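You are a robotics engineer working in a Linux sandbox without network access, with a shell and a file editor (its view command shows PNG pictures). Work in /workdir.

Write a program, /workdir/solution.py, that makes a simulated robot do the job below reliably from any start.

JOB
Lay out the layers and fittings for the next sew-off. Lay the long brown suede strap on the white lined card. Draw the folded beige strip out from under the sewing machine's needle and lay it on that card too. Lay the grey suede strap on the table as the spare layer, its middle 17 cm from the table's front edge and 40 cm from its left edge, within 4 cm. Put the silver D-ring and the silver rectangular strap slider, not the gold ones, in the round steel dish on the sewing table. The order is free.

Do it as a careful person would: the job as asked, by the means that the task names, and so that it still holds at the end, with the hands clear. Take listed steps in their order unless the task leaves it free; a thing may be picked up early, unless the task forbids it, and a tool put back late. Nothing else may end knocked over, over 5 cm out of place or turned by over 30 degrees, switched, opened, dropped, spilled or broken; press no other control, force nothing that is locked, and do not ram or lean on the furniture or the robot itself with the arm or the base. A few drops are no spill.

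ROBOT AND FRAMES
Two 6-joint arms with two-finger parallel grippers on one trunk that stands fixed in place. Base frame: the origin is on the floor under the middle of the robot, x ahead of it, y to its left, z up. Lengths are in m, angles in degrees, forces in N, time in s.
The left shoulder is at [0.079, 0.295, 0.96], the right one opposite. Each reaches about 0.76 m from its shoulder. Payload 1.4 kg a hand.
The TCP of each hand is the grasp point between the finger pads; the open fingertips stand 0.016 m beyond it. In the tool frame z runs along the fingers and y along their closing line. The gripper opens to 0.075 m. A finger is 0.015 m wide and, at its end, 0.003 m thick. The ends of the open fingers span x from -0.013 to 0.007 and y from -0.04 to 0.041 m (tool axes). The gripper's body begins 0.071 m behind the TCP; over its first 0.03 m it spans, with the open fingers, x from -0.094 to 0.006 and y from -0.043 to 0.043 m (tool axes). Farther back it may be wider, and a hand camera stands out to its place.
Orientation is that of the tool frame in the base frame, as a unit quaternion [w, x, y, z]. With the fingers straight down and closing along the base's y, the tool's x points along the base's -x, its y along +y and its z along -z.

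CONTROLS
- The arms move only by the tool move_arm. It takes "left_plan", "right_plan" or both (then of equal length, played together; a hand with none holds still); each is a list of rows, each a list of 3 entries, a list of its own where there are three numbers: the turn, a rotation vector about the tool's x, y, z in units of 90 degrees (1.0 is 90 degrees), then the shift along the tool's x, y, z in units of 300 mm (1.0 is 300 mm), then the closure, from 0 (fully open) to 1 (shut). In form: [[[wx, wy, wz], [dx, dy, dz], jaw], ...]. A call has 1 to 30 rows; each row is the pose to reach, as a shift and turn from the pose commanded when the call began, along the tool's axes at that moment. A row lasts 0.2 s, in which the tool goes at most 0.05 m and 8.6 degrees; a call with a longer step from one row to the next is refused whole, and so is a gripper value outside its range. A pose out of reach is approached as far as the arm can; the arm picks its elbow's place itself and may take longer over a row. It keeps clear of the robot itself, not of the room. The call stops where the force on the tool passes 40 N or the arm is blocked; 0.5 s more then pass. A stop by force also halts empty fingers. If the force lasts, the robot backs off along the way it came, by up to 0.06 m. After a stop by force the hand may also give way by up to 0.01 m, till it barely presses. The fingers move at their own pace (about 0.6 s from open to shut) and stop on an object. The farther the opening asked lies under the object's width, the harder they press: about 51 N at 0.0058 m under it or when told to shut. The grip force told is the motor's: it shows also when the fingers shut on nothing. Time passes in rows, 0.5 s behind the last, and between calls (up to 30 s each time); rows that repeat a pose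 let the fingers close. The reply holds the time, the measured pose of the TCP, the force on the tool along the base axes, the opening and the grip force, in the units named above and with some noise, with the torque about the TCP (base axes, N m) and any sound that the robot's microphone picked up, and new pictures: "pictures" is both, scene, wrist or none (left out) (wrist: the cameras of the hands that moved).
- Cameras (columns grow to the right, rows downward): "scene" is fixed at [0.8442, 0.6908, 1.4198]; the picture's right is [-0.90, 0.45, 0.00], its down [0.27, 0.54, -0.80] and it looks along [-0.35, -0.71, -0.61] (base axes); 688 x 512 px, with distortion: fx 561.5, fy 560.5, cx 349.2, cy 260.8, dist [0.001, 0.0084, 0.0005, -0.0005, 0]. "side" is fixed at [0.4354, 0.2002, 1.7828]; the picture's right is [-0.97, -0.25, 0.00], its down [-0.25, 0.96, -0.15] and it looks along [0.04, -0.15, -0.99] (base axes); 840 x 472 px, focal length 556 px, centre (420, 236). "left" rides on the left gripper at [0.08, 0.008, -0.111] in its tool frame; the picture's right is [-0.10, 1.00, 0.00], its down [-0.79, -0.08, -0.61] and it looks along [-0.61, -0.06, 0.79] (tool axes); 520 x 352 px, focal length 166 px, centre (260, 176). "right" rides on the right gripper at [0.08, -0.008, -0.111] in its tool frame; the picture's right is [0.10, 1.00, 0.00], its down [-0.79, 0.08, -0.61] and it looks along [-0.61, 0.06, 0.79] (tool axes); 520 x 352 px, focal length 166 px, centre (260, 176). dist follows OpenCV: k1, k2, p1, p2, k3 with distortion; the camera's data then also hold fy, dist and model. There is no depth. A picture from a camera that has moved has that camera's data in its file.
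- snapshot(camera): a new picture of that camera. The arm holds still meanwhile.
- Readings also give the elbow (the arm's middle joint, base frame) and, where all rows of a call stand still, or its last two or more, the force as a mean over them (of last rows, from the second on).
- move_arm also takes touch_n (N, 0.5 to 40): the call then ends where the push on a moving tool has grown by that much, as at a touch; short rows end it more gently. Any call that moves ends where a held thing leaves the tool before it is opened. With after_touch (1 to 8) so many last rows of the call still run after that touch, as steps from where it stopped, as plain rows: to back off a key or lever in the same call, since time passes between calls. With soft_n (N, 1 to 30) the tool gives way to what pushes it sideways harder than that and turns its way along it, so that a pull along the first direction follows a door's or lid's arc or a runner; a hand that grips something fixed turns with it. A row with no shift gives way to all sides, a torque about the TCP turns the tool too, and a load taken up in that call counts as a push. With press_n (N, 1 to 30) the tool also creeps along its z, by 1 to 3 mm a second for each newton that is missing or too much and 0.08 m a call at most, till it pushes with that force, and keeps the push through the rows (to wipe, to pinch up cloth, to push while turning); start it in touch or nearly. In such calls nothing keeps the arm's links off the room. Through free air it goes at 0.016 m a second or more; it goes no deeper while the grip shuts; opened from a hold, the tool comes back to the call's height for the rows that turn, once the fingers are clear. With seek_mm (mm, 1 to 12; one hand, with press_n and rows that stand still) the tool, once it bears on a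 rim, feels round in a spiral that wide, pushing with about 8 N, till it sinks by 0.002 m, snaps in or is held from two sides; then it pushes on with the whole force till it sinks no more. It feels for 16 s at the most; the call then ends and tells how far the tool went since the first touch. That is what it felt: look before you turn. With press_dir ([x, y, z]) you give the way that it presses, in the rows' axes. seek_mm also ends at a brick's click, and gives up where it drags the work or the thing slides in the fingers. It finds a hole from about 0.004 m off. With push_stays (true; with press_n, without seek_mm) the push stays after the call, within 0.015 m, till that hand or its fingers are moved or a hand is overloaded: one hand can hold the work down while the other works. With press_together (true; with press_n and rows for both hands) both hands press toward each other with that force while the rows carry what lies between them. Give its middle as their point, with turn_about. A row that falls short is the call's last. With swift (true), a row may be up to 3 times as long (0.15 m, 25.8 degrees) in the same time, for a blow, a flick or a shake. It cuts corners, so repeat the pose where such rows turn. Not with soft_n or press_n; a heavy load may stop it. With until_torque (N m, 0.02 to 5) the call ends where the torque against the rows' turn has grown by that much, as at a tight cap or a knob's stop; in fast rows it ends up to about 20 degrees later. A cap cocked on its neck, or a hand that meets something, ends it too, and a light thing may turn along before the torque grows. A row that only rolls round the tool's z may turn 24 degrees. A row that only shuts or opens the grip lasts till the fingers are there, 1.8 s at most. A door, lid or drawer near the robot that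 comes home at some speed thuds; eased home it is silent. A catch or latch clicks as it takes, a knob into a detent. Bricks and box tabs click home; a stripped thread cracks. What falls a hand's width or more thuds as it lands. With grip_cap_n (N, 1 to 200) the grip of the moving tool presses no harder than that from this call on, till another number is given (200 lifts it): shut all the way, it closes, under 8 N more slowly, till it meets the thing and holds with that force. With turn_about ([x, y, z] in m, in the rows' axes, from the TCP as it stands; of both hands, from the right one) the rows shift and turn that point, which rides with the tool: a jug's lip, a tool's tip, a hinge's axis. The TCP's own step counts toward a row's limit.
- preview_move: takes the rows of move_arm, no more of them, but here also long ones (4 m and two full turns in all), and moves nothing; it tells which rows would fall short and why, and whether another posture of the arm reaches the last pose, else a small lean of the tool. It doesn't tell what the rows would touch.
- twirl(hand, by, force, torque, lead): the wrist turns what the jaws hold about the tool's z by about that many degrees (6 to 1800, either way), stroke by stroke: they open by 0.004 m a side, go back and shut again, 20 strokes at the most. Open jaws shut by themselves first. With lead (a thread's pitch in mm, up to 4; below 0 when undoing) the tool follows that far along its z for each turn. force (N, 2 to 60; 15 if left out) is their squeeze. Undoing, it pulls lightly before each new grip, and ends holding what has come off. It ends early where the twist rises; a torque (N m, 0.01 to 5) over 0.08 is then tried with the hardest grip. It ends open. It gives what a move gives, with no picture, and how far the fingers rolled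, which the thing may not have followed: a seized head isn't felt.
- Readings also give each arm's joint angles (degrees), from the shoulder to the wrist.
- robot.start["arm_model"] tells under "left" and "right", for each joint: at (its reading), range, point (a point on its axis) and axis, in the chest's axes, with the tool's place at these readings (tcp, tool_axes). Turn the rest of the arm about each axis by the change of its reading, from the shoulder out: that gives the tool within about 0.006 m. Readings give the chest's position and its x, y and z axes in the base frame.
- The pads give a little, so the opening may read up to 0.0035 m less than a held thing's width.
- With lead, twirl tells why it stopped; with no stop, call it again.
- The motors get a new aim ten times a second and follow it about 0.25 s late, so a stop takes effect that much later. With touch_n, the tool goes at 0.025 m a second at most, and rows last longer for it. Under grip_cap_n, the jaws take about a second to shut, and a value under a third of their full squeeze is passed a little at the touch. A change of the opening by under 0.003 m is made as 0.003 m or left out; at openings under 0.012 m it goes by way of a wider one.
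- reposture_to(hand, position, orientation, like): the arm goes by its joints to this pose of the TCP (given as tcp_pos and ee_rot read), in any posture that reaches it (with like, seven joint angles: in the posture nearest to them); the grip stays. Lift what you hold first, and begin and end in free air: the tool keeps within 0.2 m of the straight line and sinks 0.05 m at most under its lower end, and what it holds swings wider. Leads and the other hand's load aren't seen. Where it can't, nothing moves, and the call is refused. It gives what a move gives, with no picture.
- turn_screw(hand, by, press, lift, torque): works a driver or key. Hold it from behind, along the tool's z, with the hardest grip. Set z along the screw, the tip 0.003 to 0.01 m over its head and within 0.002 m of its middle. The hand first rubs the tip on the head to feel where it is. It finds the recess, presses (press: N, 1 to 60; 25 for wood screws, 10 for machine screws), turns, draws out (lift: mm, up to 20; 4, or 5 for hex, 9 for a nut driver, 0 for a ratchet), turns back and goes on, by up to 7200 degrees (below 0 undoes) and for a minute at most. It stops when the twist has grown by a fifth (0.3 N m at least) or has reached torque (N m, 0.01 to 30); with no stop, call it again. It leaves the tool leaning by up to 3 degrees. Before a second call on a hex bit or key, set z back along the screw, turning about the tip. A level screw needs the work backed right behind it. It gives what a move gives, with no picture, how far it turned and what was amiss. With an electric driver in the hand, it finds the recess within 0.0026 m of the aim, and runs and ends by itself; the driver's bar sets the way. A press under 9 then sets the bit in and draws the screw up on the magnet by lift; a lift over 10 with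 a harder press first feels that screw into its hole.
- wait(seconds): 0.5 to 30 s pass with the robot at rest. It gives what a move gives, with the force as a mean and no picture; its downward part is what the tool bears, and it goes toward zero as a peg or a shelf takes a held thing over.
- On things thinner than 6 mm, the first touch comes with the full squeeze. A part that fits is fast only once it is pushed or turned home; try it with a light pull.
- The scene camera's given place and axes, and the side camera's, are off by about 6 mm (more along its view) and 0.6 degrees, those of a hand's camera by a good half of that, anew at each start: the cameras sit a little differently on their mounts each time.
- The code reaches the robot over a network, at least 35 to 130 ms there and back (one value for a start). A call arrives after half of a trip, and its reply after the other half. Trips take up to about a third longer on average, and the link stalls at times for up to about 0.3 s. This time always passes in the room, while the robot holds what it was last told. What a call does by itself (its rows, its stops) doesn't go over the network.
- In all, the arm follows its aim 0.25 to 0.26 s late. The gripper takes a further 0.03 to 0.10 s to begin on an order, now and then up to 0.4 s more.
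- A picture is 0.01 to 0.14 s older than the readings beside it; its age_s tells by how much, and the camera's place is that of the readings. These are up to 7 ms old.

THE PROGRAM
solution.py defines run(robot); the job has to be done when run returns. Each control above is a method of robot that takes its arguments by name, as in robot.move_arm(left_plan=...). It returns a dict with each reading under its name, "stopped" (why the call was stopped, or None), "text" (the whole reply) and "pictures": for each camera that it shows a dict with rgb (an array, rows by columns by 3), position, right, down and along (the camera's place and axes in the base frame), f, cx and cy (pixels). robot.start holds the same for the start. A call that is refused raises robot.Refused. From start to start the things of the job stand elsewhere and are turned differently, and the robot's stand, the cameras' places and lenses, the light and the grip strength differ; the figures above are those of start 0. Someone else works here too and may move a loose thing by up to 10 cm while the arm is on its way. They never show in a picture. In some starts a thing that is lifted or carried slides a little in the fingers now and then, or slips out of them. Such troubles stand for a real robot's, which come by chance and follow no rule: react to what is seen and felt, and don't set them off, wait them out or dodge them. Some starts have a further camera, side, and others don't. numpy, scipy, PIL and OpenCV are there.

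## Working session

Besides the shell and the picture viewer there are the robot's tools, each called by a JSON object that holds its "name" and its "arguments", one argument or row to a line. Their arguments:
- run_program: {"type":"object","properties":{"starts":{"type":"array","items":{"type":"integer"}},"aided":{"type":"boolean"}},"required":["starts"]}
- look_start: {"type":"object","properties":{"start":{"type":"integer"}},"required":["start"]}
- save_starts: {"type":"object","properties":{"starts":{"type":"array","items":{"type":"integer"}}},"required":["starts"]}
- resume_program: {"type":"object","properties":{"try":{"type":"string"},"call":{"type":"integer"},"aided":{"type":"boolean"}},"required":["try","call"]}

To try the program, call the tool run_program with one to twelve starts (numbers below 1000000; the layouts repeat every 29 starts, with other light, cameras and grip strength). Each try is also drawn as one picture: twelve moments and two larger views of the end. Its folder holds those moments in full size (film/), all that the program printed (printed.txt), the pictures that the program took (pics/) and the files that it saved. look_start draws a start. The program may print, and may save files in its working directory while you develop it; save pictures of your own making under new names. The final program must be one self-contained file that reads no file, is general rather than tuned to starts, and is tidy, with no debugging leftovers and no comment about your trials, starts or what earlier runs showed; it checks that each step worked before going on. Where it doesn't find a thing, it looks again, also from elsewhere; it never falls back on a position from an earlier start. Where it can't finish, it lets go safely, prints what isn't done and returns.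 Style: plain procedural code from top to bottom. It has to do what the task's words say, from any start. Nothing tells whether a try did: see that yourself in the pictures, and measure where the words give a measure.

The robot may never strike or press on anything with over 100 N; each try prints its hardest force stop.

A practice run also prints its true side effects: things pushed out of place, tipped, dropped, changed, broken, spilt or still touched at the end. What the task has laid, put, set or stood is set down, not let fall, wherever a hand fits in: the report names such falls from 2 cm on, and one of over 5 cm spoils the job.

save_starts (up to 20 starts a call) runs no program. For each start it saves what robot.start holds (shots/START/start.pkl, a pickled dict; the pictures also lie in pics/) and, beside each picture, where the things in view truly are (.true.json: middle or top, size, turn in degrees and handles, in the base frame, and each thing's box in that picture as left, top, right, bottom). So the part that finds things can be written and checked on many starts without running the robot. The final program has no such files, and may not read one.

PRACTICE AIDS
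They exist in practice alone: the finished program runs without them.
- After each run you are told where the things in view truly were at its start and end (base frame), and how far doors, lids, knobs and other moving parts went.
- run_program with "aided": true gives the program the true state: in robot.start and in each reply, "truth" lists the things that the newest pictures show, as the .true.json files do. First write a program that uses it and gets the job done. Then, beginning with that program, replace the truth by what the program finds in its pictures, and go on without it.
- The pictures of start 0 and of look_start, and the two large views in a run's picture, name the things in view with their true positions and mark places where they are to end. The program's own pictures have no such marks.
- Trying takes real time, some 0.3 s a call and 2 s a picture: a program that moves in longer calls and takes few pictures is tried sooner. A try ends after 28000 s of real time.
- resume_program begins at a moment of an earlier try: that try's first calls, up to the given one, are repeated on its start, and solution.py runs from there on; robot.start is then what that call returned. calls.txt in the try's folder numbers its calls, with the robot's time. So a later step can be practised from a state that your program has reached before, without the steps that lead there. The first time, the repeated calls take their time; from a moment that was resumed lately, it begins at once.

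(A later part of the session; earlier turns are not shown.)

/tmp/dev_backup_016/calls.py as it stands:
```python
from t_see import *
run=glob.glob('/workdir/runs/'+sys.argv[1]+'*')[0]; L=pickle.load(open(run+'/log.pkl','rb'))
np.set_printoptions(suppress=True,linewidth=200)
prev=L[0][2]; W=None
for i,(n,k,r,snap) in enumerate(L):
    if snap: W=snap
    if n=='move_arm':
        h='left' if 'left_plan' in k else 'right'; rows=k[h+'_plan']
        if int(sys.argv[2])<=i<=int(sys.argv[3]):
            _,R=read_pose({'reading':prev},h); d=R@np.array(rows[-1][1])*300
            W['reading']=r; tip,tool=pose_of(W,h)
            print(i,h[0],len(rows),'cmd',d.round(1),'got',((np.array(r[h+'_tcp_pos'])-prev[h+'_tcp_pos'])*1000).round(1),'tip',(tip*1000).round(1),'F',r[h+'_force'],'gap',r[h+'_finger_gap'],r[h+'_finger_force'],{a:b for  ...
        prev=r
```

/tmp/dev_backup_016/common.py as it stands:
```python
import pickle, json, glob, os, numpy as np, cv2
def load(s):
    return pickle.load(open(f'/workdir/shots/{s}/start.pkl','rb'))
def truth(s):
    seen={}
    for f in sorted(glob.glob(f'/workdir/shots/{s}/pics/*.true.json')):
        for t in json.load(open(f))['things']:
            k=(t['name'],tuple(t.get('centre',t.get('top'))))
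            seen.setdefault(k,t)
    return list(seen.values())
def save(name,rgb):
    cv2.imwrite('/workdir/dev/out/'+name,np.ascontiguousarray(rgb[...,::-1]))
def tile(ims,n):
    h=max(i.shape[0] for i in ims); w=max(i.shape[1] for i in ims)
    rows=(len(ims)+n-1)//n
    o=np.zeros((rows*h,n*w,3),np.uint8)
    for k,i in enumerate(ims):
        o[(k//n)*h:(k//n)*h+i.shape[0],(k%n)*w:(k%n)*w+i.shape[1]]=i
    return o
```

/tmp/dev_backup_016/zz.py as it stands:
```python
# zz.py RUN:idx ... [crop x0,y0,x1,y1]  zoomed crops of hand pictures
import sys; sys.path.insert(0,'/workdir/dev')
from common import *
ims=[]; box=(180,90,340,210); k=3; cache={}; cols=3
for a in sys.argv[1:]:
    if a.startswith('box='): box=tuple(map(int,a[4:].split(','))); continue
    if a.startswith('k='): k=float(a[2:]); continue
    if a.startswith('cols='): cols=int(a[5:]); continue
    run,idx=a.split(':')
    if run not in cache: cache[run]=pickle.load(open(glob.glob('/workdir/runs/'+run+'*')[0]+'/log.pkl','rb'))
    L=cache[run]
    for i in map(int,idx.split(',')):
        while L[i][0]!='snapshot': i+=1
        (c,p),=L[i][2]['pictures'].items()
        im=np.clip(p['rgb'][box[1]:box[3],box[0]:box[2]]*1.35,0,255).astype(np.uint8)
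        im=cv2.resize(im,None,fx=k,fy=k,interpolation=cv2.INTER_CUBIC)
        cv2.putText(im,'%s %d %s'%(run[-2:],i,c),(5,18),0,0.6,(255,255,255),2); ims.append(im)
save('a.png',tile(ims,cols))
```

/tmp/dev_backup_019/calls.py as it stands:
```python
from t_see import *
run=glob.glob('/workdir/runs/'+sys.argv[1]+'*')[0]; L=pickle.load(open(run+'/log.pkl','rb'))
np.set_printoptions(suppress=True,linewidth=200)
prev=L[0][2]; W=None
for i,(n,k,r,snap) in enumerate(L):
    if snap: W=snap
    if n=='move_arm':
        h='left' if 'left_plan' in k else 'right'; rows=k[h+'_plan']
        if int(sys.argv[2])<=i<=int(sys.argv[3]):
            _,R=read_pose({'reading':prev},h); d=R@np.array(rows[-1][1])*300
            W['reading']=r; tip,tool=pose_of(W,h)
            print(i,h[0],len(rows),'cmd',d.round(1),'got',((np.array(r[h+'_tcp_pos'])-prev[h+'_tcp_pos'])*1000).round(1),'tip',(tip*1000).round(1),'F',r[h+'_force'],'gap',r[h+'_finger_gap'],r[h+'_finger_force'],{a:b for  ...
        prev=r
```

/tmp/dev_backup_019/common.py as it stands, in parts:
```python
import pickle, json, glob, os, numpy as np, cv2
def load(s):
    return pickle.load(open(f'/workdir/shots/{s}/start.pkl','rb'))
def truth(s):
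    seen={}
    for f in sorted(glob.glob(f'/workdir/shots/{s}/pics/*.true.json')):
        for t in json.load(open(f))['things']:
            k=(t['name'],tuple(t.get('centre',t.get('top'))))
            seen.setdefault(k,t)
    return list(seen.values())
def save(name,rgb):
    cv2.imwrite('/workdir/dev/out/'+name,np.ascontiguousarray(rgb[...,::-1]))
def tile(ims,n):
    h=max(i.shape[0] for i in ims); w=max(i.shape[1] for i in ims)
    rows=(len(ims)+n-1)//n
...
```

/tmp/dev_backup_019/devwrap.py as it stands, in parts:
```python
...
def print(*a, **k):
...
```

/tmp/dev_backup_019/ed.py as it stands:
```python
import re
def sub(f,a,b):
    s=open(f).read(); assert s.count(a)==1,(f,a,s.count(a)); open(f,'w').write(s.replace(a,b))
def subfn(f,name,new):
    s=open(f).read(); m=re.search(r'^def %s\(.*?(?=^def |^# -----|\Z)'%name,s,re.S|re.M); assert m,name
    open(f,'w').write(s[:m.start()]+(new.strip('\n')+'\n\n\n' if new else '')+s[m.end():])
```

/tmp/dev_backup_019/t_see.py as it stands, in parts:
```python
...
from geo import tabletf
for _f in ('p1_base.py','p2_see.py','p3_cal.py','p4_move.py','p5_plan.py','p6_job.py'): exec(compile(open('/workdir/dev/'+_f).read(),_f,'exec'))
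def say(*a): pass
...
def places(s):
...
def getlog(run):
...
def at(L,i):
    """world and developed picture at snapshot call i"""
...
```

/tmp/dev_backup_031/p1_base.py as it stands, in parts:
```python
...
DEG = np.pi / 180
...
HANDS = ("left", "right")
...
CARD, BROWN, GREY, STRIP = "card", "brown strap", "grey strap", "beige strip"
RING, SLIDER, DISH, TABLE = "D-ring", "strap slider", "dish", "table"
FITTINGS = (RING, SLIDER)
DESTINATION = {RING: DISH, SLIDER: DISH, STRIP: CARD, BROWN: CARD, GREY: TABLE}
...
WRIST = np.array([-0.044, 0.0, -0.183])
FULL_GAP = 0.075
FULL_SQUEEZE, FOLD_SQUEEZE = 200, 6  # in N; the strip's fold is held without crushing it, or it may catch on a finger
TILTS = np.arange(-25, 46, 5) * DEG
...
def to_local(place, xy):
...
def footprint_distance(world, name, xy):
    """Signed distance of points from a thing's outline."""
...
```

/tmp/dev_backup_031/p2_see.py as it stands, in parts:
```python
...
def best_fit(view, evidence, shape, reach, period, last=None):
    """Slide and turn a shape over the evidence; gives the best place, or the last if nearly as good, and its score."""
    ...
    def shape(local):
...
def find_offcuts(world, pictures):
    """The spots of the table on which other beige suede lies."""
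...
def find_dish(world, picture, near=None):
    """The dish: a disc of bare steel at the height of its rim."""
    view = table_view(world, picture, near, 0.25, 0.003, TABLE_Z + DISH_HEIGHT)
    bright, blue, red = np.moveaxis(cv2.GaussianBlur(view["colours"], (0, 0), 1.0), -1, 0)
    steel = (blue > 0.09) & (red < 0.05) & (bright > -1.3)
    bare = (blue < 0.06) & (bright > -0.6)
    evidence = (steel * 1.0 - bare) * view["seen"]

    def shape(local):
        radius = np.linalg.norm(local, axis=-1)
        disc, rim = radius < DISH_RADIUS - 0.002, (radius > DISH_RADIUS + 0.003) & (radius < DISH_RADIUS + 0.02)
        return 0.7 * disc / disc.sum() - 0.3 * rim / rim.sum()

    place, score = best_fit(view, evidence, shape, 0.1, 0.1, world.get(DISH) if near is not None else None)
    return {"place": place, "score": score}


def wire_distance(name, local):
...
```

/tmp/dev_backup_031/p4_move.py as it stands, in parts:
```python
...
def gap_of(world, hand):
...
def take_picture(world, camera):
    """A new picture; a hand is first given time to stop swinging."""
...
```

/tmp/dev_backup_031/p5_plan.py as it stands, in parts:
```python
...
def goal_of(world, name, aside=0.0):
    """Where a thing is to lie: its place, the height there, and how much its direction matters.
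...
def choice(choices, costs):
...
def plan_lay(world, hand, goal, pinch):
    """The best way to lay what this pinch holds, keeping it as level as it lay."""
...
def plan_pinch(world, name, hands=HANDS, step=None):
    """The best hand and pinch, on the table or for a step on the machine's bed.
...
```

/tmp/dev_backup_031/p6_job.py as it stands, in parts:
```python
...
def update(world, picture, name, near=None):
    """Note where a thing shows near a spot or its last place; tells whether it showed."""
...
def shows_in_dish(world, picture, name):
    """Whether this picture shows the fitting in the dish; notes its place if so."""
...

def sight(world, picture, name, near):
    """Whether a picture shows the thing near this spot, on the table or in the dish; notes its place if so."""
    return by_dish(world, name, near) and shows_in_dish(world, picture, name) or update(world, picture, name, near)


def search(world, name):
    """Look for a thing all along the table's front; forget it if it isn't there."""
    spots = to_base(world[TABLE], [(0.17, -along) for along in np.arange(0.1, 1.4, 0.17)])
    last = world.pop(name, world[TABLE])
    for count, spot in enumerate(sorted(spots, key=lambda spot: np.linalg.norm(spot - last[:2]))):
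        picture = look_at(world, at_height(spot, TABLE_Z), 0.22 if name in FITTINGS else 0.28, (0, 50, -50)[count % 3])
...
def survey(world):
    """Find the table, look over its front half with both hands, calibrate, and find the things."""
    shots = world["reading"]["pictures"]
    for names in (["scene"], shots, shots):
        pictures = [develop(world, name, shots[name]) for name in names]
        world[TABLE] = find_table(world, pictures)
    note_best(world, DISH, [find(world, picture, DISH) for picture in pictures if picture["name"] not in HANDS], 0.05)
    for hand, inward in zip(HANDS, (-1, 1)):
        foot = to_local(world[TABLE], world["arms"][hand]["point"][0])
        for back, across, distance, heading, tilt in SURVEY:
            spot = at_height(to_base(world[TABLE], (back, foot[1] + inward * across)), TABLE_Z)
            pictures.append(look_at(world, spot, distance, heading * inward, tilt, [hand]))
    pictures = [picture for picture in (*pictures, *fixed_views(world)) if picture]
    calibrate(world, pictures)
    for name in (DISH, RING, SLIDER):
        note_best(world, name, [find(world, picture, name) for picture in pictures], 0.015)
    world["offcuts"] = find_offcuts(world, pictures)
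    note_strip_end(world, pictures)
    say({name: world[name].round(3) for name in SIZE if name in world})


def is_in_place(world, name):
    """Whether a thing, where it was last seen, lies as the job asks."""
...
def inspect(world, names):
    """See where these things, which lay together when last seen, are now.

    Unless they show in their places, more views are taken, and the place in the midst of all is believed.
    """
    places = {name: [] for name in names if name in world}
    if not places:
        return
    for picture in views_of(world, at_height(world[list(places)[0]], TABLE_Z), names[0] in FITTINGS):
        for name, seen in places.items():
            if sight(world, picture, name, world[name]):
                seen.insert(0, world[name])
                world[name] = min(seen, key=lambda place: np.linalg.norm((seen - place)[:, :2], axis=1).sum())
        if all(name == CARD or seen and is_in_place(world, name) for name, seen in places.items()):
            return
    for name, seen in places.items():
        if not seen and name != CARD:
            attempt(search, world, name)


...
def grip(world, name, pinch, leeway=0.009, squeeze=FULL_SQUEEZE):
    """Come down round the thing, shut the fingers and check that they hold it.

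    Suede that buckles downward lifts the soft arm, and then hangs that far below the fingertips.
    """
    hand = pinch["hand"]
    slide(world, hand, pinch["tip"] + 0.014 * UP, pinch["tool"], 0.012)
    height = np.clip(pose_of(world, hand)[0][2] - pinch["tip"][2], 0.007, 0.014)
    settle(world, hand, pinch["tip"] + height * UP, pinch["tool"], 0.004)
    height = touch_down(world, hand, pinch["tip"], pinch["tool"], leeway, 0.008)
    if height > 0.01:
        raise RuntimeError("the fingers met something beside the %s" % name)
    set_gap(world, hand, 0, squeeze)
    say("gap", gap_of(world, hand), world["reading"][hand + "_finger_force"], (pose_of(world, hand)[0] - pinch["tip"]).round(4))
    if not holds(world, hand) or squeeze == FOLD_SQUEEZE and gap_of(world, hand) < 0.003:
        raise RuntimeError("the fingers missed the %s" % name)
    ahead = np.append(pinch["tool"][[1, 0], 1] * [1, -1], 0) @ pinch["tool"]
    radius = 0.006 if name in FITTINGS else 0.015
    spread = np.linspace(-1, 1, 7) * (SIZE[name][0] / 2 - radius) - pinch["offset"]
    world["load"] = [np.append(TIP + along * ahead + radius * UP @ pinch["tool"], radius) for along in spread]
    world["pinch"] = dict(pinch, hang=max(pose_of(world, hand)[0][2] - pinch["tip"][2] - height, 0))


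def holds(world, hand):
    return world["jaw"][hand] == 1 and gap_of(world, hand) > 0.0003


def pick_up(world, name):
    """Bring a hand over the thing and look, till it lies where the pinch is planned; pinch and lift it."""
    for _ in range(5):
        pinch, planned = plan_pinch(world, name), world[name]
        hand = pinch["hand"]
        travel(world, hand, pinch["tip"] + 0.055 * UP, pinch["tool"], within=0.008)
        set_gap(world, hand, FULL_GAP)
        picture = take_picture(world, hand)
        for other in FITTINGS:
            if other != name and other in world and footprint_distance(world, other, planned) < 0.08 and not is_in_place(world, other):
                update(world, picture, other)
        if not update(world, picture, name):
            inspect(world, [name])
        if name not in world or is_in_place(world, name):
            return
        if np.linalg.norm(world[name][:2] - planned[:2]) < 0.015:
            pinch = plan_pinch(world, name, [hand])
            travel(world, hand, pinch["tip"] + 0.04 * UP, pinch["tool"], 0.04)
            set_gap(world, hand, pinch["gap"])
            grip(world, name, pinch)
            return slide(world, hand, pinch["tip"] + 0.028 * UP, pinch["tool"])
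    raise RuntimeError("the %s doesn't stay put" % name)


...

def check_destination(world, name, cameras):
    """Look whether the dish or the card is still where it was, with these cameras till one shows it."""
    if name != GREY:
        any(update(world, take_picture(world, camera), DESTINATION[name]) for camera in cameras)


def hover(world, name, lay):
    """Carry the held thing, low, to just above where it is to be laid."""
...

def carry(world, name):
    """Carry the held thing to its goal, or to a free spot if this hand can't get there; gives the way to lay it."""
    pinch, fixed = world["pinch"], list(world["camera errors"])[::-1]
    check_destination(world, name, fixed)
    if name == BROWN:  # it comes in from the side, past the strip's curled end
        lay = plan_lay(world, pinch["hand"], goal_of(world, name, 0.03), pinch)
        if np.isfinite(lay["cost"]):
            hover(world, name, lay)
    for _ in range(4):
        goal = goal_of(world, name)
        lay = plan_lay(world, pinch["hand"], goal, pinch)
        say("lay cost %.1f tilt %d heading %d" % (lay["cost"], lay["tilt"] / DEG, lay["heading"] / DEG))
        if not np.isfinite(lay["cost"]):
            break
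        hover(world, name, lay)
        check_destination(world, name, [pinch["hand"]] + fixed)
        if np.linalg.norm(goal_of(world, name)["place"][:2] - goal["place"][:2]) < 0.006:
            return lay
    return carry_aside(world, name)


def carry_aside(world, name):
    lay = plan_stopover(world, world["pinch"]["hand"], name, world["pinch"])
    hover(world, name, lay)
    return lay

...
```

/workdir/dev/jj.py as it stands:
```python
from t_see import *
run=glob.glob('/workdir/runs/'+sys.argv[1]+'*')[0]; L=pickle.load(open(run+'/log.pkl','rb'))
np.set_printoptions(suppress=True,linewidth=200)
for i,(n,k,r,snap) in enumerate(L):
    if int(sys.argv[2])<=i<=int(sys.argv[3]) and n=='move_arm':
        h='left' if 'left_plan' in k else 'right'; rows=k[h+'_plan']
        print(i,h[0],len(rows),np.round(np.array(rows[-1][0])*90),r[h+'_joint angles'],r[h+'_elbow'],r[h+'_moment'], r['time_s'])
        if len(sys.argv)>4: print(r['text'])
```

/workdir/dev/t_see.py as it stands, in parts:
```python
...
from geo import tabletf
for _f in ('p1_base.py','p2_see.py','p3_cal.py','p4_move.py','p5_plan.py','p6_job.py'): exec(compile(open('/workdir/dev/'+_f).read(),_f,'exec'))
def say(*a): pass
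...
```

View /workdir/runs/031_start217/film.png

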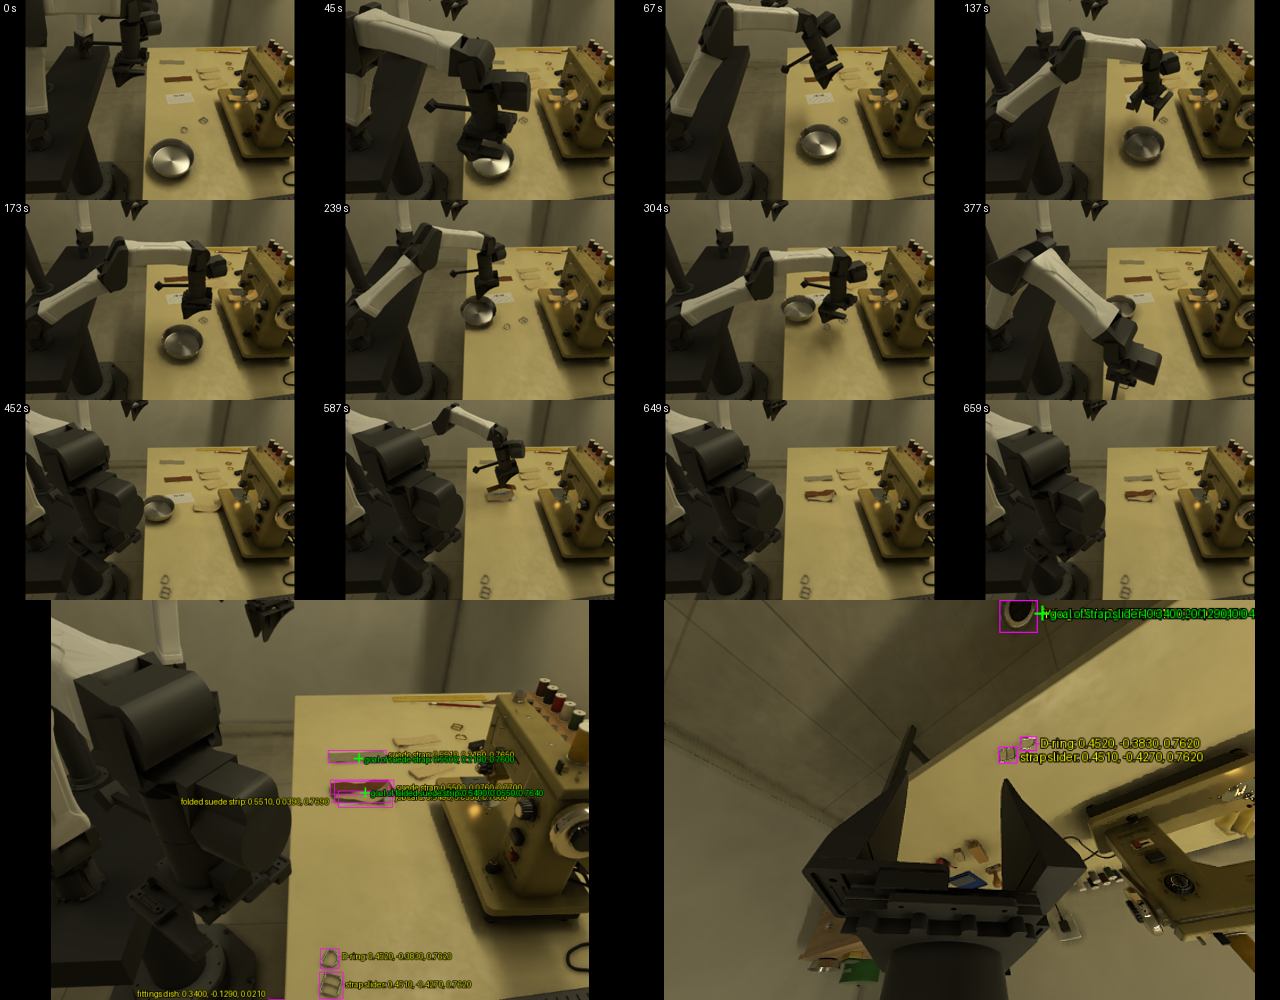

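```bash
cd /workdir/dev && cat > jumps.py <<'EOF'
# jumps.py RUNS : things that moved between two pictures before the robot went for them
from t_see import *
import re
NAMES={'job card':CARD,'D-ring':RING,'strap slider':SLIDER,'fittings dish':DISH}
for pre in sys.argv[1:]:
  for run in sorted(glob.glob('/workdir/runs/'+pre+'*')):
    try: L=pickle.load(open(run+'/log.pkl','rb')); T=open(run+'/say.txt').read()
    except Exception: continue
    if not L[0][2].get('truth'): continue
    marks=[(int(a),b) for a,b in re.findall(r'(\d+) ===== (.*)',T)]; grips=[int(a) for a in re.findall(r'(\d+) gap ',T)]
    S={}; out=[]; tr=places(int(re.search(r'start(\d+)',run).group(1))%29); now=0
    for n in tr: S[n]=(tr[n][:2],0,0)
    for i,l in enumerate(L):
        now=l[2].get('time_s') or now
        if l[0] not in ('snapshot','start'): continue
        for t in l[2].get('truth') or []:
            c=np.array(t['centre'][:2]); n=NAMES.get(t['name'])
            if t['name']=='suede strap': n=min((BROWN,GREY),key=lambda k:np.linalg.norm(S[k][0]-c))
            if not n: continue
            old,j,tj=S[n]; d=np.linalg.norm(c-old)
            held=any(j<=g<=i+1 and [b for a,b in marks if a<=g][-1]==n for g in grips) or n in (BROWN,GREY) and any(b in (BROWN,GREY) and a<i-8 for a,b in marks)
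            held|=any(j-14<=g<=i+1 and [b for a,b in marks if a<=g][-1]==n for g in grips)
            if d>0.025 and not held: out.append('%s %dmm calls %d-%d t %d-%d during %s'%(n,d*1000,j,i,tj,now,([b for a,b in marks if a<=i] or ['survey'])[-1]))
            S[n]=(c,i,now)
    if out: print(run[14:],'; '.join(out[:2]))
EOF
python3 jumps.py 01 02 03 | cut -c1-220; python3 calls.py 031_start217 36 53 | cut -c1-140
```

```text
36 r 24 cmd [ 246.4  303.2 -183.2] got [ 246.9  302.9 -178. ] tip [ 544.8 -162.1  818.3] F [-8.2, -3.3, -1.2] gap 0.0749 0.0 {} 
39 r 4 cmd [ -4.7   1.1 -15.1] got [ -8.6  -0.1 -25.9] tip [ 532.6 -163.2  793.6] F [10.9, 3.2, -1.2] gap 0.0749 0.0 {} 
40 r 2 cmd [0. 0. 0.] got [-0.2  0.1 -0.1] tip [ 532.1 -163.3  793.7] F [-1.5, -0.7, -0.7] gap 0.0531 0.0 {'grip_cap_n': 200} 
41 r 4 cmd [  0.  -0. -26.] got [  4.7   1.7 -13.3] tip [ 536.5 -161.2  779.7] F [-6.0, -2.2, 0.8] gap 0.0531 0.0 {} 
42 r 1 cmd [-1.   0.4 -5.7] got [-1.5 -0.6 -4.4] tip [ 534.9 -162.2  775.1] F [-7.2, -2.8, 1.9] gap 0.0531 0.2 {} 
43 r 1 cmd [ 0.4  1.2 -5. ] got [ 0.   0.1 -0.2] tip [ 535.3 -162.1  775. ] F [-7.6, -2.6, 2.1] gap 0.0531 0.7 {} 
44 r 1 cmd [ 0.   1.1 -5. ] got [-0.1  0.2 -0.2] tip [ 535.2 -161.3  774.6] F [-8.3, -3.5, 3.1] gap 0.0531 1.4 {} 
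45 r 1 cmd [ 0.1  0.4 -5. ] got [ 0.1  0.1 -0.2] tip [ 535.1 -161.   774.6] F [-1.0, -1.2, 6.2] gap 0.0531 0.4 {} 
46 r 1 cmd [ 0.2  0.1 -5. ] got [-0.1  0.1 -0.8] tip [ 534.8 -161.1  773.8] F [-2.5, -1.2, 8.9] gap 0.0531 0.6 {} 
47 r 1 cmd [ 0.5  0.2 -5. ] got [ 0.3  0.5 -0.5] tip [ 535.6 -160.7  773.3] F [4.2, 1.0, 8.2] gap 0.0531 0.1 {} 
48 r 1 cmd [-0.3 -0.2 -5. ] got [ 1.6  2.4 -6. ] tip [ 536.5 -158.2  767.2] F [-0.7, -0.4, 7.5] gap 0.0531 0.1 {} 
49 r 1 cmd [-1.1 -2.5 -5. ] got [ 1.2 -0.2 -2.7] tip [ 537.7 -158.1  764.6] F [-9.1, -3.2, 9.0] gap 0.0531 0.1 {} 
50 r 1 cmd [-2.2 -2.5 -5.1] got [ 0.3  0.  -0.4] tip [ 538.3 -158.6  764.1] F [-4.6, -1.8, 10.7] gap 0.0528 0.0 {} 
51 r 1 cmd [-2.7 -2.  -5.2] got [ 0.3 -0.1 -0.5] tip [ 538.6 -159.   763.6] F [6.5, 2.8, 12.3] gap 0.0528 0.0 {} 
52 r 2 cmd [0. 0. 0.] got [5.  1.9 2.4] tip [ 544.2 -156.7  766.3] F [-2.3, -0.1, 11.7] gap 0.0 44.1 {'grip_cap_n': 200} Traceback (most recent call last):
  File "/workdir/dev/jumps.py", line 17, in <module>
    c=np.array(t['centre'][:2]); n=NAMES.get(t['name'])
               ~^^^^^^^^^^
KeyError: 'centre'
```

```bash
cd /workdir/dev && sed -i "s/            c=np.array(t\['centre'\]\[:2\])/            if 'centre' not in t: continue\n            c=np.array(t['centre'][:2])/" jumps.py && python3 jumps.py 01 02 03 | cut -c1-220; python3 zz.py box=0,0,520,352 k=1.0 cols=3 031_start217:34,38,68
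```

```text
012_start75 brown strap 166mm calls 0-0 t 0-286 during survey; brown strap 170mm calls 0-0 t 286-286 during survey
013_start75 brown strap 166mm calls 0-0 t 0-286 during survey; brown strap 170mm calls 0-0 t 286-286 during survey
015_start104 brown strap 161mm calls 0-0 t 0-262 during survey; brown strap 171mm calls 0-0 t 262-262 during surveyTraceback (most recent call last):
  File "/workdir/dev/jumps.py", line 22, in <module>
    held=any(j<=g<=i+1 and [b for a,b in marks if a<=g][-1]==n for g in grips) or n in (BROWN,GREY) and any(b in (BROWN,GREY) and a<i-8 for a,b in marks)
         ~~~^^^^^^^^^^^^^^^^^^^^^^^^^^^^^^^^^^^^^^^^^^^^^^^^^^^^^^^^^^^^^^^^^^
  File "/workdir/dev/jumps.py", line 22, in <genexpr>
    held=any(j<=g<=i+1 and [b for a,b in marks if a<=g][-1]==n for g in grips) or n in (BROWN,GREY) and any(b in (BROWN,GREY) and a<i-8 for a,b in marks)
                           ~~~~~~~~~~~~~~~~~~~~~~~~~~~~^^^^
IndexError: list index out of range
```

View /workdir/dev/out/a.png

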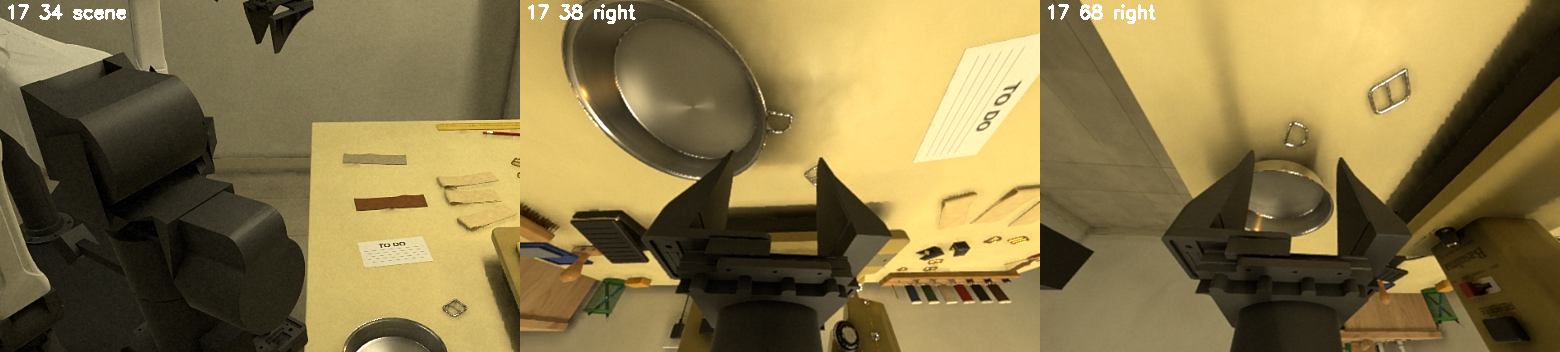

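```bash
cd /workdir/dev && sed -i "s/    marks=\[(int(a),b) for a,b in re.findall(r'(\\\\d+) ===== (.\*)',T)\];/    marks=[(0,'survey')]+[(int(a),b) for a,b in re.findall(r'(\\\\d+) ===== (.*)',T)];/" jumps.py && python3 jumps.py 014 016 018 019 021 022 023 025 027 031 | cut -c1-220; cat ../runs/031_start216/say.txt | grep -v "  find" | cut -c1-150 | sed -n '/beige strip$/,/brown strap$/p'
```

```text
018_start142 D-ring 249mm calls 0-0 t 0-197 during survey; strap slider 170mm calls 0-0 t 0-197 during survey
021_start158 D-ring 179mm calls 0-0 t 0-182 during survey; strap slider 156mm calls 0-0 t 0-182 during survey
022_start149 D-ring 192mm calls 0-0 t 0-186 during survey; strap slider 147mm calls 0-0 t 0-186 during survey
023_start174 D-ring 542mm calls 7-7 t 25-25 during survey; strap slider 497mm calls 7-7 t 25-25 during survey
023_start178 D-ring 720mm calls 7-7 t 27-27 during survey; strap slider 583mm calls 7-7 t 27-27 during survey
023_start180 D-ring 519mm calls 7-7 t 24-24 during survey; strap slider 478mm calls 7-7 t 24-24 during survey
023_start183 D-ring 582mm calls 7-7 t 27-27 during survey; strap slider 570mm calls 7-7 t 27-27 during survey
023_start187 D-ring 627mm calls 7-7 t 27-27 during survey; strap slider 655mm calls 7-7 t 27-27 during survey
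023_start191 D-ring 517mm calls 7-7 t 27-27 during survey; strap slider 536mm calls 7-7 t 27-27 during survey
023_start193 D-ring 708mm calls 7-7 t 27-27 during survey; strap slider 661mm calls 7-7 t 27-27 during survey
023_start198 D-ring 648mm calls 7-7 t 26-26 during survey; strap slider 544mm calls 7-7 t 26-26 during survey
025_start198 D-ring 648mm calls 7-7 t 24-24 during survey; strap slider 544mm calls 7-7 t 24-24 during survey
025_start200 D-ring 524mm calls 7-7 t 25-25 during survey; strap slider 586mm calls 7-7 t 25-25 during survey
025_start201 D-ring 633mm calls 7-7 t 24-24 during survey; strap slider 650mm calls 7-7 t 24-24 during survey
025_start202 D-ring 650mm calls 7-7 t 25-25 during survey; strap slider 642mm calls 7-7 t 25-25 during survey
025_start203 D-ring 543mm calls 7-7 t 25-25 during survey; strap slider 497mm calls 7-7 t 25-25 during survey
025_start204 D-ring 492mm calls 7-7 t 23-23 during survey; strap slider 688mm calls 7-7 t 23-23 during survey
025_start205 D-ring 612mm calls 7-7 t 23-23 during survey; strap slider 471mm calls 7-7 t 23-23 during survey
025_start206 D-ring 631mm calls 7-7 t 23-23 during survey; strap slider 683mm calls 7-7 t 23-23 during survey
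025_start207 D-ring 720mm calls 7-7 t 25-25 during survey; strap slider 583mm calls 7-7 t 25-25 during survey
025_start208 D-ring 709mm calls 7-7 t 23-23 during survey; strap slider 569mm calls 7-7 t 23-23 during survey
027_start187 D-ring 627mm calls 7-7 t 21-21 during survey; strap slider 655mm calls 7-7 t 21-21 during survey
027_start204 D-ring 492mm calls 7-7 t 22-22 during survey; strap slider 688mm calls 7-7 t 22-22 during survey
027_start209 D-ring 519mm calls 7-7 t 25-25 during survey; strap slider 478mm calls 7-7 t 25-25 during survey
027_start210 D-ring 727mm calls 158-158 t 289-289 during brown strap; strap slider 820mm calls 158-158 t 289-289 during brown strap
027_start211 D-ring 543mm calls 7-7 t 24-24 during survey; strap slider 470mm calls 7-7 t 24-24 during survey
027_start212 D-ring 583mm calls 7-7 t 26-26 during survey; strap slider 570mm calls 7-7 t 26-26 during survey
027_start215 D-ring 442mm calls 7-7 t 22-22 during survey; strap slider 509mm calls 7-7 t 22-22 during survey
027_start220 D-ring 517mm calls 7-7 t 24-24 during survey; strap slider 536mm calls 7-7 t 24-24 during survey
031_start213 D-ring 569mm calls 7-7 t 24-24 during survey; strap slider 569mm calls 7-7 t 24-24 during survey
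031_start214 D-ring 497mm calls 7-7 t 23-23 during survey; strap slider 559mm calls 7-7 t 23-23 during survey
031_start215 D-ring 442mm calls 7-7 t 24-24 during survey; strap slider 509mm calls 7-7 t 24-24 during survey
031_start216 D-ring 627mm calls 7-7 t 22-22 during survey; strap slider 655mm calls 7-7 t 22-22 during survey
031_start217 D-ring 575mm calls 7-7 t 24-24 during survey; strap slider 539mm calls 7-7 t 24-24 during survey
031_start218 D-ring 548mm calls 7-7 t 24-24 during survey; strap slider 427mm calls 7-7 t 24-24 during survey
031_start219 D-ring 508mm calls 7-7 t 25-25 during survey; strap slider 541mm calls 7-7 t 25-25 during survey
031_start221 D-ring 530mm calls 7-7 t 25-25 during survey; strap slider 506mm calls 7-7 t 25-25 during survey
031_start222 D-ring 708mm calls 7-7 t 24-24 during survey; strap slider 661mm calls 7-7 t 24-24 during survey
031_start239 D-ring 616mm calls 4-4 t 16-16 during survey; D-ring 616mm calls 4-7 t 16-22 during survey
109 ===== beige strip
109 pinch beige strip right cost 4.8 tilt 70 offset -0.053
117 STOP stopped in row 1 (right hand): the force on the tool passed its limit at 40 N (the readings are from after the stop); the commanded pose is n
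117 SHORT []
117 PRINT Mishap: the right hand was stopped (stopped in row 1 (right hand): the force on the tool passed its limit at 40 N (the readings are from aft
122 ===== beige strip
135 strip end [ 0.7411  0.0039 -0.0014] 0.6870323182172483 [ 0.366 -0.666]
135 pinch beige strip right cost 4.6 tilt 67 offset -0.059
146 touch [-0.0003  0.0002  0.0031] 2 0.015
147 gap 0.0342 4.4 [ 0.0021 -0.0003  0.0044]
151 drawn 0.0342 [-0.0702  0.0004  0.0035]
154 pinch beige strip right cost 2.1 tilt 59 offset -0.029
162 touch [0.0026 0.0004 0.0065] 2 0.017
163 gap 0.0008 54.3 [0.0075 0.0023 0.0202]
166 lay cost 1.1 tilt 40 heading 352
178 touch [0.0031 0.0023 0.0058] 2 0.014
179 PRINT Mishap: the beige strip slipped out of the fingers.
184 ===== brown strap
```

```bash
cd /workdir/dev && sed -i "s/            old,j,tj=S\[n\]; d=np.linalg.norm(c-old)/            old,j,tj=S[n]; d=np.linalg.norm(c-old)\n            if n in FITTINGS and d>0.3 and to_local(mkworld(load(s),s)['table'],c)[0]>0.36: continue/; s/    S={}; out=\[\]; tr=places(int(re.search(r'start(\\\\d+)',run).group(1))%29)/    s=int(re.search(r'start(\\\\d+)',run).group(1))%29; S={}; out=[]; tr=places(s)/; s/if d>0.025 and not held:/if 0.025<d<0.13 and not held and i>0:/" jumps.py && python3 jumps.py 014 016 019 023 025 027 031 | cut -c1-200; python3 calls.py 031_start216 110 119 | cut -c1-150; python3 jj.py 031_start216 110 117 | cut -c1-150
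```

```text
023_start183 D-ring 94mm calls 38-54 t 110-130 during D-ring
023_start193 dish 91mm calls 23-26 t 54-61 during survey
023_start198 dish 54mm calls 23-26 t 54-60 during survey; brown strap 121mm calls 349-353 t 643-650 during beige strip
025_start201 dish 86mm calls 20-23 t 46-51 during survey
025_start203 dish 98mm calls 23-26 t 52-59 during survey
025_start208 dish 49mm calls 23-26 t 50-57 during survey
027_start212 D-ring 85mm calls 35-38 t 74-110 during D-ring
031_start217 dish 81mm calls 23-26 t 52-58 during survey; dish 48mm calls 112-117 t 210-217 during D-ring
031_start219 strap slider 93mm calls 71-74 t 149-155 during strap slider
110 r 2 cmd [0. 0. 0.] got [0.7 0.8 1.4] tip [656.5   4.4 846.8] F [-4.9, -2.0, 1.4] gap 0.0619 0.0 {'grip_cap_n': 200} 
111 r 28 cmd [95.  -1.6 -0.3] got [94.7  3.3  2.7] tip [751.4   8.2 847.9] F [-2.8, -1.3, 1.4] gap 0.0619 0.0 {} 
112 r 2 cmd [-0.2 -2.1 -7.8] got [ -0.4  -2.6 -15.8] tip [750.3   6.  830.8] F [6.3, 3.6, -1.8] gap 0.0619 0.0 {} 
113 r 1 cmd [ 0.5 -0.3  9.1] got [ 0.4 -0.1 11.7] tip [751.5   5.1 843.2] F [-2.1, -0.1, -0.1] gap 0.0619 0.0 {} 
114 r 1 cmd [-0.3  0.8 -5. ] got [0.5 0.7 0.6] tip [751.6   6.7 843.8] F [2.3, 1.2, -0.5] gap 0.0619 0.0 {} 
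115 r 1 cmd [-0.5 -0.6 -4.9] got [-1.4 -1.  -8.9] tip [750.2   5.9 835.3] F [-3.8, -1.1, 1.4] gap 0.0619 0.0 {} 
116 r 1 cmd [ 1.   0.1 -5.1] got [ 2.4  1.9 -4.2] tip [752.6   7.1 831. ] F [0.1, 0.7, 0.6] gap 0.0619 0.2 {} stopped in row 1 (right hand): the force
118 r 2 cmd [0. 0. 0.] got [0.  0.  0.1] tip [752.3   7.  830.2] F [0.0, -0.2, 0.3] gap 0.0619 0.0 {'grip_cap_n': 200} 
119 r 25 cmd [-54.  -19.1  17.7] got [-54.9 -21.7   6.5] tip [697.5 -14.6 838. ] F [6.1, 2.3, -3.3] gap 0.0619 0.0 {} 
110 r 2 [0 0 0] [28.3, 55.6, 0.0, 80.8, -26.2, 97.5, 0.2] [0.2699, -0.187, 1.109] [-0.03, 0.0, 0.06] 192.2
111 r 28 [-0. -0.  0.] [24.2, 85.5, 0.0, 19.9, 4.1, 93.4, -1.3] [0.3181, -0.184, 0.9809] [-0.02, -0.02, -0.04] 198.4
112 r 2 [ 0.  1. -0.] [24.1, 86.7, 0.0, 20.7, 2.8, 93.4, -1.5] [0.319, -0.1839, 0.975] [-0.02, 0.12, -0.06] 199.4
113 r 1 [ 0. -0. -0.] [24.0, 86.7, 0.0, 17.9, 5.6, 93.4, -1.5] [0.319, -0.1839, 0.975] [0.08, -0.04, -0.04] 200.2
114 r 1 [-0. -0. -0.] [24.1, 87.0, 0.0, 17.4, 5.5, 93.4, -1.5] [0.3189, -0.1841, 0.9739] [0.07, 0.05, 0.0] 201.0
115 r 1 [ 0.  0. -0.] [24.1, 87.4, 0.0, 17.9, 5.3, 93.4, -1.6] [0.319, -0.184, 0.9723] [0.06, -0.03, -0.04] 201.7
116 r 1 [ 0. -0.  0.] [24.1, 87.8, 0.0, 19.3, 2.1, 93.4, -1.5] [0.319, -0.184, 0.9702] [-0.02, 0.01, 0.01] 202.8
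```

```bash
cd /workdir/dev && cat > t_d.py <<'EOF'
from t_see import *
np.set_printoptions(suppress=True,precision=3)
def say(*a): print('   ',*a)
for run,i in (('031_start217',38),('023_start193',38),('025_start201',38),('025_start203',38),('025_start208',38),('023_start198',38)):
    L=getlog(run)
    T={}
    for l in L[26:41]:
        for t in l[2].get('truth') or []:
            if 'centre' in t and t['centre'][0]<0.68: T[t['name']]=t
    d=np.array(T['fittings dish']['centre'][:2])
    print(run,d,{k:round(np.linalg.norm(d-T[k]['centre'][:2]),3) for k in ('D-ring','strap slider','job card')})
print(T['fittings dish'])
L=getlog('031_start217'); w,p=at(L,38); update(w,p,DISH); update(w,p,RING)
q=plan_pinch(w,RING); print(q['cost'],q['tip'],np.arctan2(-q['tool'][0,1],q['tool'][1,1])/DEG,q['tilt']/DEG,q['gap'])
EOF
python3 t_d.py; python3 zz.py box=250,380,470,512 k=3 cols=2 031_start217:34,112
```

```text
031_start217 [ 0.512 -0.246] {'D-ring': np.float64(0.085), 'strap slider': np.float64(0.175), 'job card': np.float64(0.292)}
023_start193 [ 0.44  -0.389] {'D-ring': np.float64(0.204), 'strap slider': np.float64(0.23), 'job card': np.float64(0.291)}
025_start201 [ 0.453 -0.441] {'D-ring': np.float64(0.288), 'strap slider': np.float64(0.238), 'job card': np.float64(0.387)}
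025_start203 [ 0.564 -0.157] {'D-ring': np.float64(0.228), 'strap slider': np.float64(0.197), 'job card': np.float64(0.243)}
025_start208 [ 0.498 -0.258] {'D-ring': np.float64(0.138), 'strap slider': np.float64(0.132), 'job card': np.float64(0.265)}
023_start198 [ 0.485 -0.312] {'D-ring': np.float64(0.18), 'strap slider': np.float64(0.259), 'job card': np.float64(0.402)}
{'name': 'fittings dish', 'centre': [0.485, -0.312, 0.781], 'size': [0.15, 0.146, 0.042], 'yaw': -146.0, 'tilt': 0, 'foot_top_z': [0.76, 0.802]}
0.5817994162035054 [ 0.535 -0.161  0.76 ] 82.17653068151209 -5.0 0.047
```

View /workdir/dev/out/a.png

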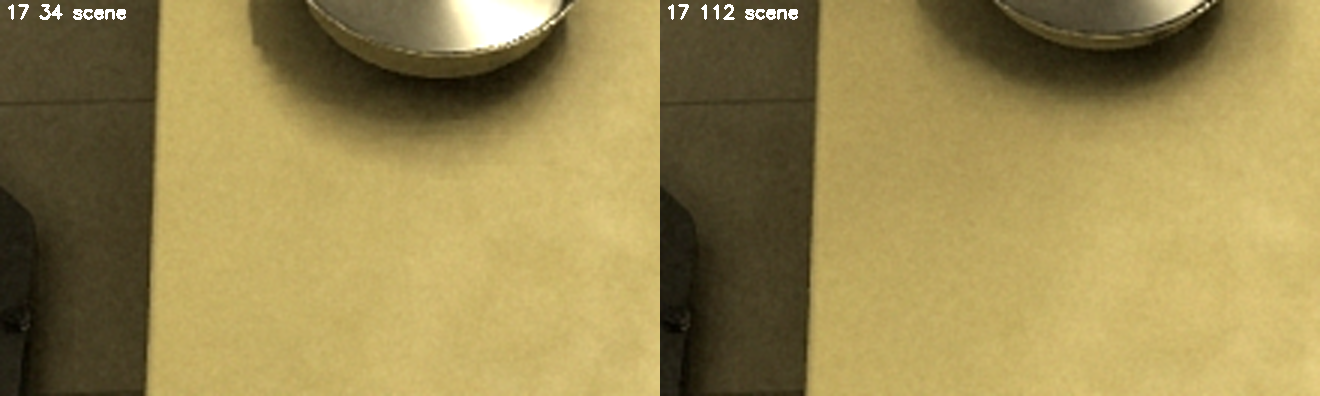

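```bash
cd /workdir/dev && python3 - <<'EOF'
from ed import *
f='p6_job.py'
subfn(f,'by_dish','''
def glance(world, name, cameras):
    """Look whether a thing is still where it was, with these cameras till one shows it; tells whether one did."""
    return any(update(world, take_picture(world, camera), name) for camera in cameras)


def is_near(world, name, spot, distance):
    return name in world and footprint_distance(world, name, spot) < distance
''')
subfn(f,'sight','''
def sight(world, picture, name, near):
    """Whether a picture shows the thing near this spot, on the table or in the dish; notes its place if so."""
    if name in FITTINGS and is_near(world, DISH, near, 0.05) and shows_in_dish(world, picture, name):
        return True
    found = update(world, picture, name, near)
    if found and name in FITTINGS and is_near(world, DISH, world[name], -0.015):
        del world[DISH]  # there is bare table where the dish was
    return found
''')
sub(f,'''    world["offcuts"] = find_offcuts(world, pictures)
''','''    for picture in pictures:  # the dish may have been moved meanwhile, so the latest sight of it counts
        update(world, picture, DISH)
    world["offcuts"] = find_offcuts(world, pictures)
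''')
sub(f,"if all(name == CARD or seen and is_in_place(world, name) for name, seen in places.items()):","if all(seen and (name == CARD or is_in_place(world, name)) for name, seen in places.items()):")
sub(f,'''    if not holds(world, hand) or squeeze == FOLD_SQUEEZE and gap_of(world, hand) < 0.003:
''','''    if gap_of(world, hand) <= (0.015 if name in FITTINGS else 0.003 if squeeze == FOLD_SQUEEZE else EMPTY_GAP):
''')
sub(f,'gap_of(world, hand) > 0.0003','gap_of(world, hand) > EMPTY_GAP')
sub('p1_base.py','FULL_GAP = 0.075\n','FULL_GAP, EMPTY_GAP = 0.075, 0.0003\n')
sub(f,'''        for other in FITTINGS:
            if other != name and other in world and footprint_distance(world, other, planned) < 0.08 and not is_in_place(world, other):
''','''        if is_near(world, DISH, planned, 0.13) and not update(world, picture, DISH):
            glance(world, DISH, world["camera errors"])
        for other in FITTINGS:
            if other != name and is_near(world, other, planned, 0.08) and not is_in_place(world, other):
''')
subfn(f,'check_destination','')
subfn(f,'carry','''
def carry(world, name):
    """Carry the held thing to its goal, or to a free spot if it can't be laid there now; gives the way to lay it."""
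    pinch, destination, fixed = world["pinch"], DESTINATION[name], list(world["camera errors"])[::-1]
    if destination != TABLE:
        glance(world, destination, fixed)
    if name == BROWN:  # it comes in from the side, past the strip's curled end
        lay = plan_lay(world, pinch["hand"], goal_of(world, name, 0.03), pinch)
        if np.isfinite(lay["cost"]):
            hover(world, name, lay)
    for _ in range(4):
        goal = goal_of(world, name)
        lay = plan_lay(world, pinch["hand"], goal, pinch)
        say("lay cost %.1f tilt %d heading %d" % (lay["cost"], lay["tilt"] / DEG, lay["heading"] / DEG))
        if not np.isfinite(lay["cost"]):
            break
        hover(world, name, lay)
        shown = destination == TABLE or glance(world, destination, [pinch["hand"], *fixed])
        if destination == DISH and not shown:  # unlike the card, it can't be hidden by what is held
            del world[DISH]
            break
        if np.linalg.norm(goal_of(world, name)["place"][:2] - goal["place"][:2]) < 0.006:
            return lay
    return carry_aside(world, name)
''')
EOF
grep -n "by_dish\|check_destination" p*.py; cat ../runs/031_start217/say.txt | cut -c1-150 | sed -n '/beige strip$/,/brown strap$/p' | grep -v "find.*card"; for r in ../runs/0{23,25,27,31}*; do awk '/lay cost/{f=1;next} f&&/find (left|right) dish/{print $NF; f=0} /touch/{f=0}' $r/say.txt; done | tr -d ')' | sort -n | head -8 | tr '\n' ' '
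```

```text
246 ===== beige strip
246 pinch beige strip right cost 0.6 tilt 66 offset -0.051
254 touch [0.0013 0.     0.0025] 2 0.006
255 gap 0.0384 4.1 [0.0027 0.0009 0.0025]
259 drawn 0.0029 [-0.07    0.0013  0.0054]
263 pinch beige strip right cost 1.1 tilt 54 offset -0.029
269 touch [ 0.0004 -0.0017 -0.0031] 0 -0.002
270 gap 0.0 37.8 [ 0.0002  0.0026 -0.0038]
270 PRINT Mishap: the fingers missed the beige strip.
275 ===== beige strip
287 strip end [ 0.7336 -0.085  -0.0056] 0.1466936915048338 [ 0.36  -0.708]
291   find left beige strip (array([ 0.512,  0.634, -0.006]), -0.55)
294   find left beige strip (array([0.661, 0.288, 0.178]), 0.02)
297   find left beige strip (array([ 0.649, -0.018,  0.047]), 0.23)
300   find left beige strip (array([ 0.664, -0.033, -0.084]), 0.82)
300 pinch beige strip right cost 1.5 tilt 40 offset -0.020
305   find right beige strip (array([ 0.661, -0.035, -0.058]), 0.92)
305 pinch beige strip right cost 1.1 tilt 40 offset -0.020
314 touch [-0.0007 -0.0001  0.0043] 2 0.015
315 gap 0.0006 56.7 [0.0162 0.0063 0.0169]
317 lay cost 0.0 tilt 40 heading 6
321 lay cost 0.0 tilt 40 heading 23
324 lay cost 0.0 tilt 40 heading 7
334 touch [0.0034 0.0026 0.0075] 2 0.01
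335 PRINT Mishap: the beige strip slipped out of the fingers.
340   find scene beige strip (array([0.551, 0.042, 0.178]), 0.51)
340 ===== brown strap
0.19 0.23 0.42 0.49 0.49 0.51 0.51 0.52 
```

```bash
cd /workdir/dev && for r in ../runs/0{16,19,23,25,27,31}*; do awk -v R=$(basename $r) '/lay cost/{f=1;s="";next} f&&/find .* dish/{s=s" "$3":"$NF} /touch/{if(f&&s~/:.*:/)print R,s; f=0}' $r/say.txt; done | tr -d ')' | cut -c1-120; for r in ../runs/0{23,25,27,31}*; do awk '/lay cost/{f=1;next} f&&/find (left|right) dish/{print $NF; f=0} /touch/{f=0}' $r/say.txt; done | tr -d ')' | sort -n | awk '{a[NR]=$1}END{for(i=1;i<=10;i++)printf "%s ",a[int(NR*i/10)]}'
```

```text
016_start128  right:0.46 side:0.35 scene:0.48
016_start133  right:0.55 side:0.41 scene:0.77
023_start191  right:0.51 side:0.31 scene:0.7
023_start193  right:0.49 side:0.45 scene:0.25
025_start203  right:0.42 side:0.28 scene:0.46
025_start203  right:0.52 side:0.4 scene:0.57
027_start210  right:0.49 side:0.2 scene:0.57
027_start215  right:0.54 side:0.29 scene:0.64
027_start220  right:0.51 side:0.4 scene:0.72
031_start217  right:0.19 side:0.16 scene:0.17
031_start217  right:0.23 side:0.13 scene:0.15
031_start218  right:0.54 side:0.41 scene:0.72
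0.51 0.58 0.6 0.62 0.63 0.65 0.66 0.68 0.7 0.76 
```

```bash
cd /workdir/dev && python3 - <<'EOF'
from ed import *
sub('p2_see.py','''    place, score = best_fit(view, evidence, shape, 0.1, 0.1, world.get(DISH) if near is not None else None)
    return {"place": place, "score": score}
''','''    place, score = best_fit(view, evidence, shape, 0.1, 0.1, world.get(DISH) if near is not None else None)
    seen = np.abs(shape(to_local(place, view["points"])))[view["seen"]].sum()
    return {"place": place, "score": score / max(seen, 0.6)}
''')
EOF
cat > t_d.py <<'EOF'
from t_see import *
import re, multiprocessing as mp
cv2.setNumThreads(1)
def one(run):
    L=pickle.load(open(run+'/log.pkl','rb')); T=open(run+'/say.txt').read(); out=[]; true=None; rng=np.random.default_rng(1)
    lays=[int(a) for a in re.findall(r'(\d+) lay cost',T)]; first=int(re.search(r'(\d+) miss',T).group(1)); last=int(re.search(r'(\d+) ===== beige',T).group(1))
    for i,l in enumerate(L[:last]):
        for t in l[2].get('truth') or []:
            if t['name']=='fittings dish': true=np.array(t['centre'][:2])
        if l[0]=='snapshot':
            w,p=at(L,i)
            if DISH not in w: continue
            kind='survey' if i<first else 'hover' if any(0<=i-a<=4 for a in lays) and p['name'] in HANDS else 'other'
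            f=find_dish(w,p,w[DISH] if i>=first else None); out.append((kind,f['score'],np.linalg.norm(f['place'][:2]-true),run[14:],i,p['name']))
            if i>=first:
                near=true+np.array([0,rng.choice([-0.36,0.36])]); f=find_dish(w,p,near); out.append(('absent',f['score'],np.linalg.norm(f['place'][:2]-true),run[14:],i,p['name']))
    return out
runs=[r for p in ('025','027','031') for r in sorted(glob.glob('/workdir/runs/'+p+'*')) if '217' not in r]
with mp.Pool(2) as P: A=[a for o in P.map(one,runs) for a in o]
for kind in ('survey','hover','other','absent'):
    B=[a for a in A if a[0]==kind]; lim=0.06 if kind=='survey' else 0.02
    good=[a for a in B if a[2]<lim]; bad=sorted([a for a in B if a[2]>=lim],key=lambda a:-a[1])
    print(kind,len(good),len(bad),'good',np.percentile([a[1] for a in good] or [0],[0,5,25,50,90]).round(2),'err',np.percentile([a[2]*1000 for a in good if a[1]>0.6] or [0],[50,95,100]).round(),'bad',[(round(float(a[1]),2),round(a[2]*1000),a[3][-3:],a[4],a[5]) for a in bad[:5]])
EOF
export OMP_NUM_THREADS=1 OPENBLAS_NUM_THREADS=1; time python3 t_d.py
```

```text
survey 217 107 good [0.45 0.59 0.77 0.87 0.95] err [12. 41. 54.] bad [(0.73, 67, '203', 20, 'right'), (0.68, 69, '220', 16, 'left'), (0.68, 860, '210', 32, 'right'), (0.67, 847, '239', 32, 'right'), (0.66, 827, '210', 29, 'right')]
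hover 54 0 good [0.71 0.75 0.84 0.9  0.97] err [ 5.  9. 10.] bad []
other 183 14 good [0.09 0.21 0.72 0.9  0.98] err [ 5.  9. 19.] bad [(0.86, 24, '209', 38, 'right'), (0.75, 30, '204', 63, 'right'), (0.47, 144, '212', 88, 'side'), (0.46, 239, '222', 86, 'side'), (0.4, 284, '212', 89, 'scene')]
absent 17 234 good [0.   0.03 0.17 0.21 0.36] err [0. 0. 0.] bad [(0.73, 547, '211', 38, 'right'), (0.72, 496, '206', 100, 'right'), (0.71, 408, '204', 114, 'right'), (0.69, 356, '204', 73, 'right'), (0.69, 235, '203', 87, 'side')]p2_see.py:261: RuntimeWarning: invalid value encountered in divide
  return 0.7 * disc / disc.sum() - 0.3 * rim / rim.sum()
p2_see.py:261: RuntimeWarning: invalid value encountered in divide
  return 0.7 * disc / disc.sum() - 0.3 * rim / rim.sum()

real	0m32.312s
user	0m56.326s
sys	0m1.506s
```

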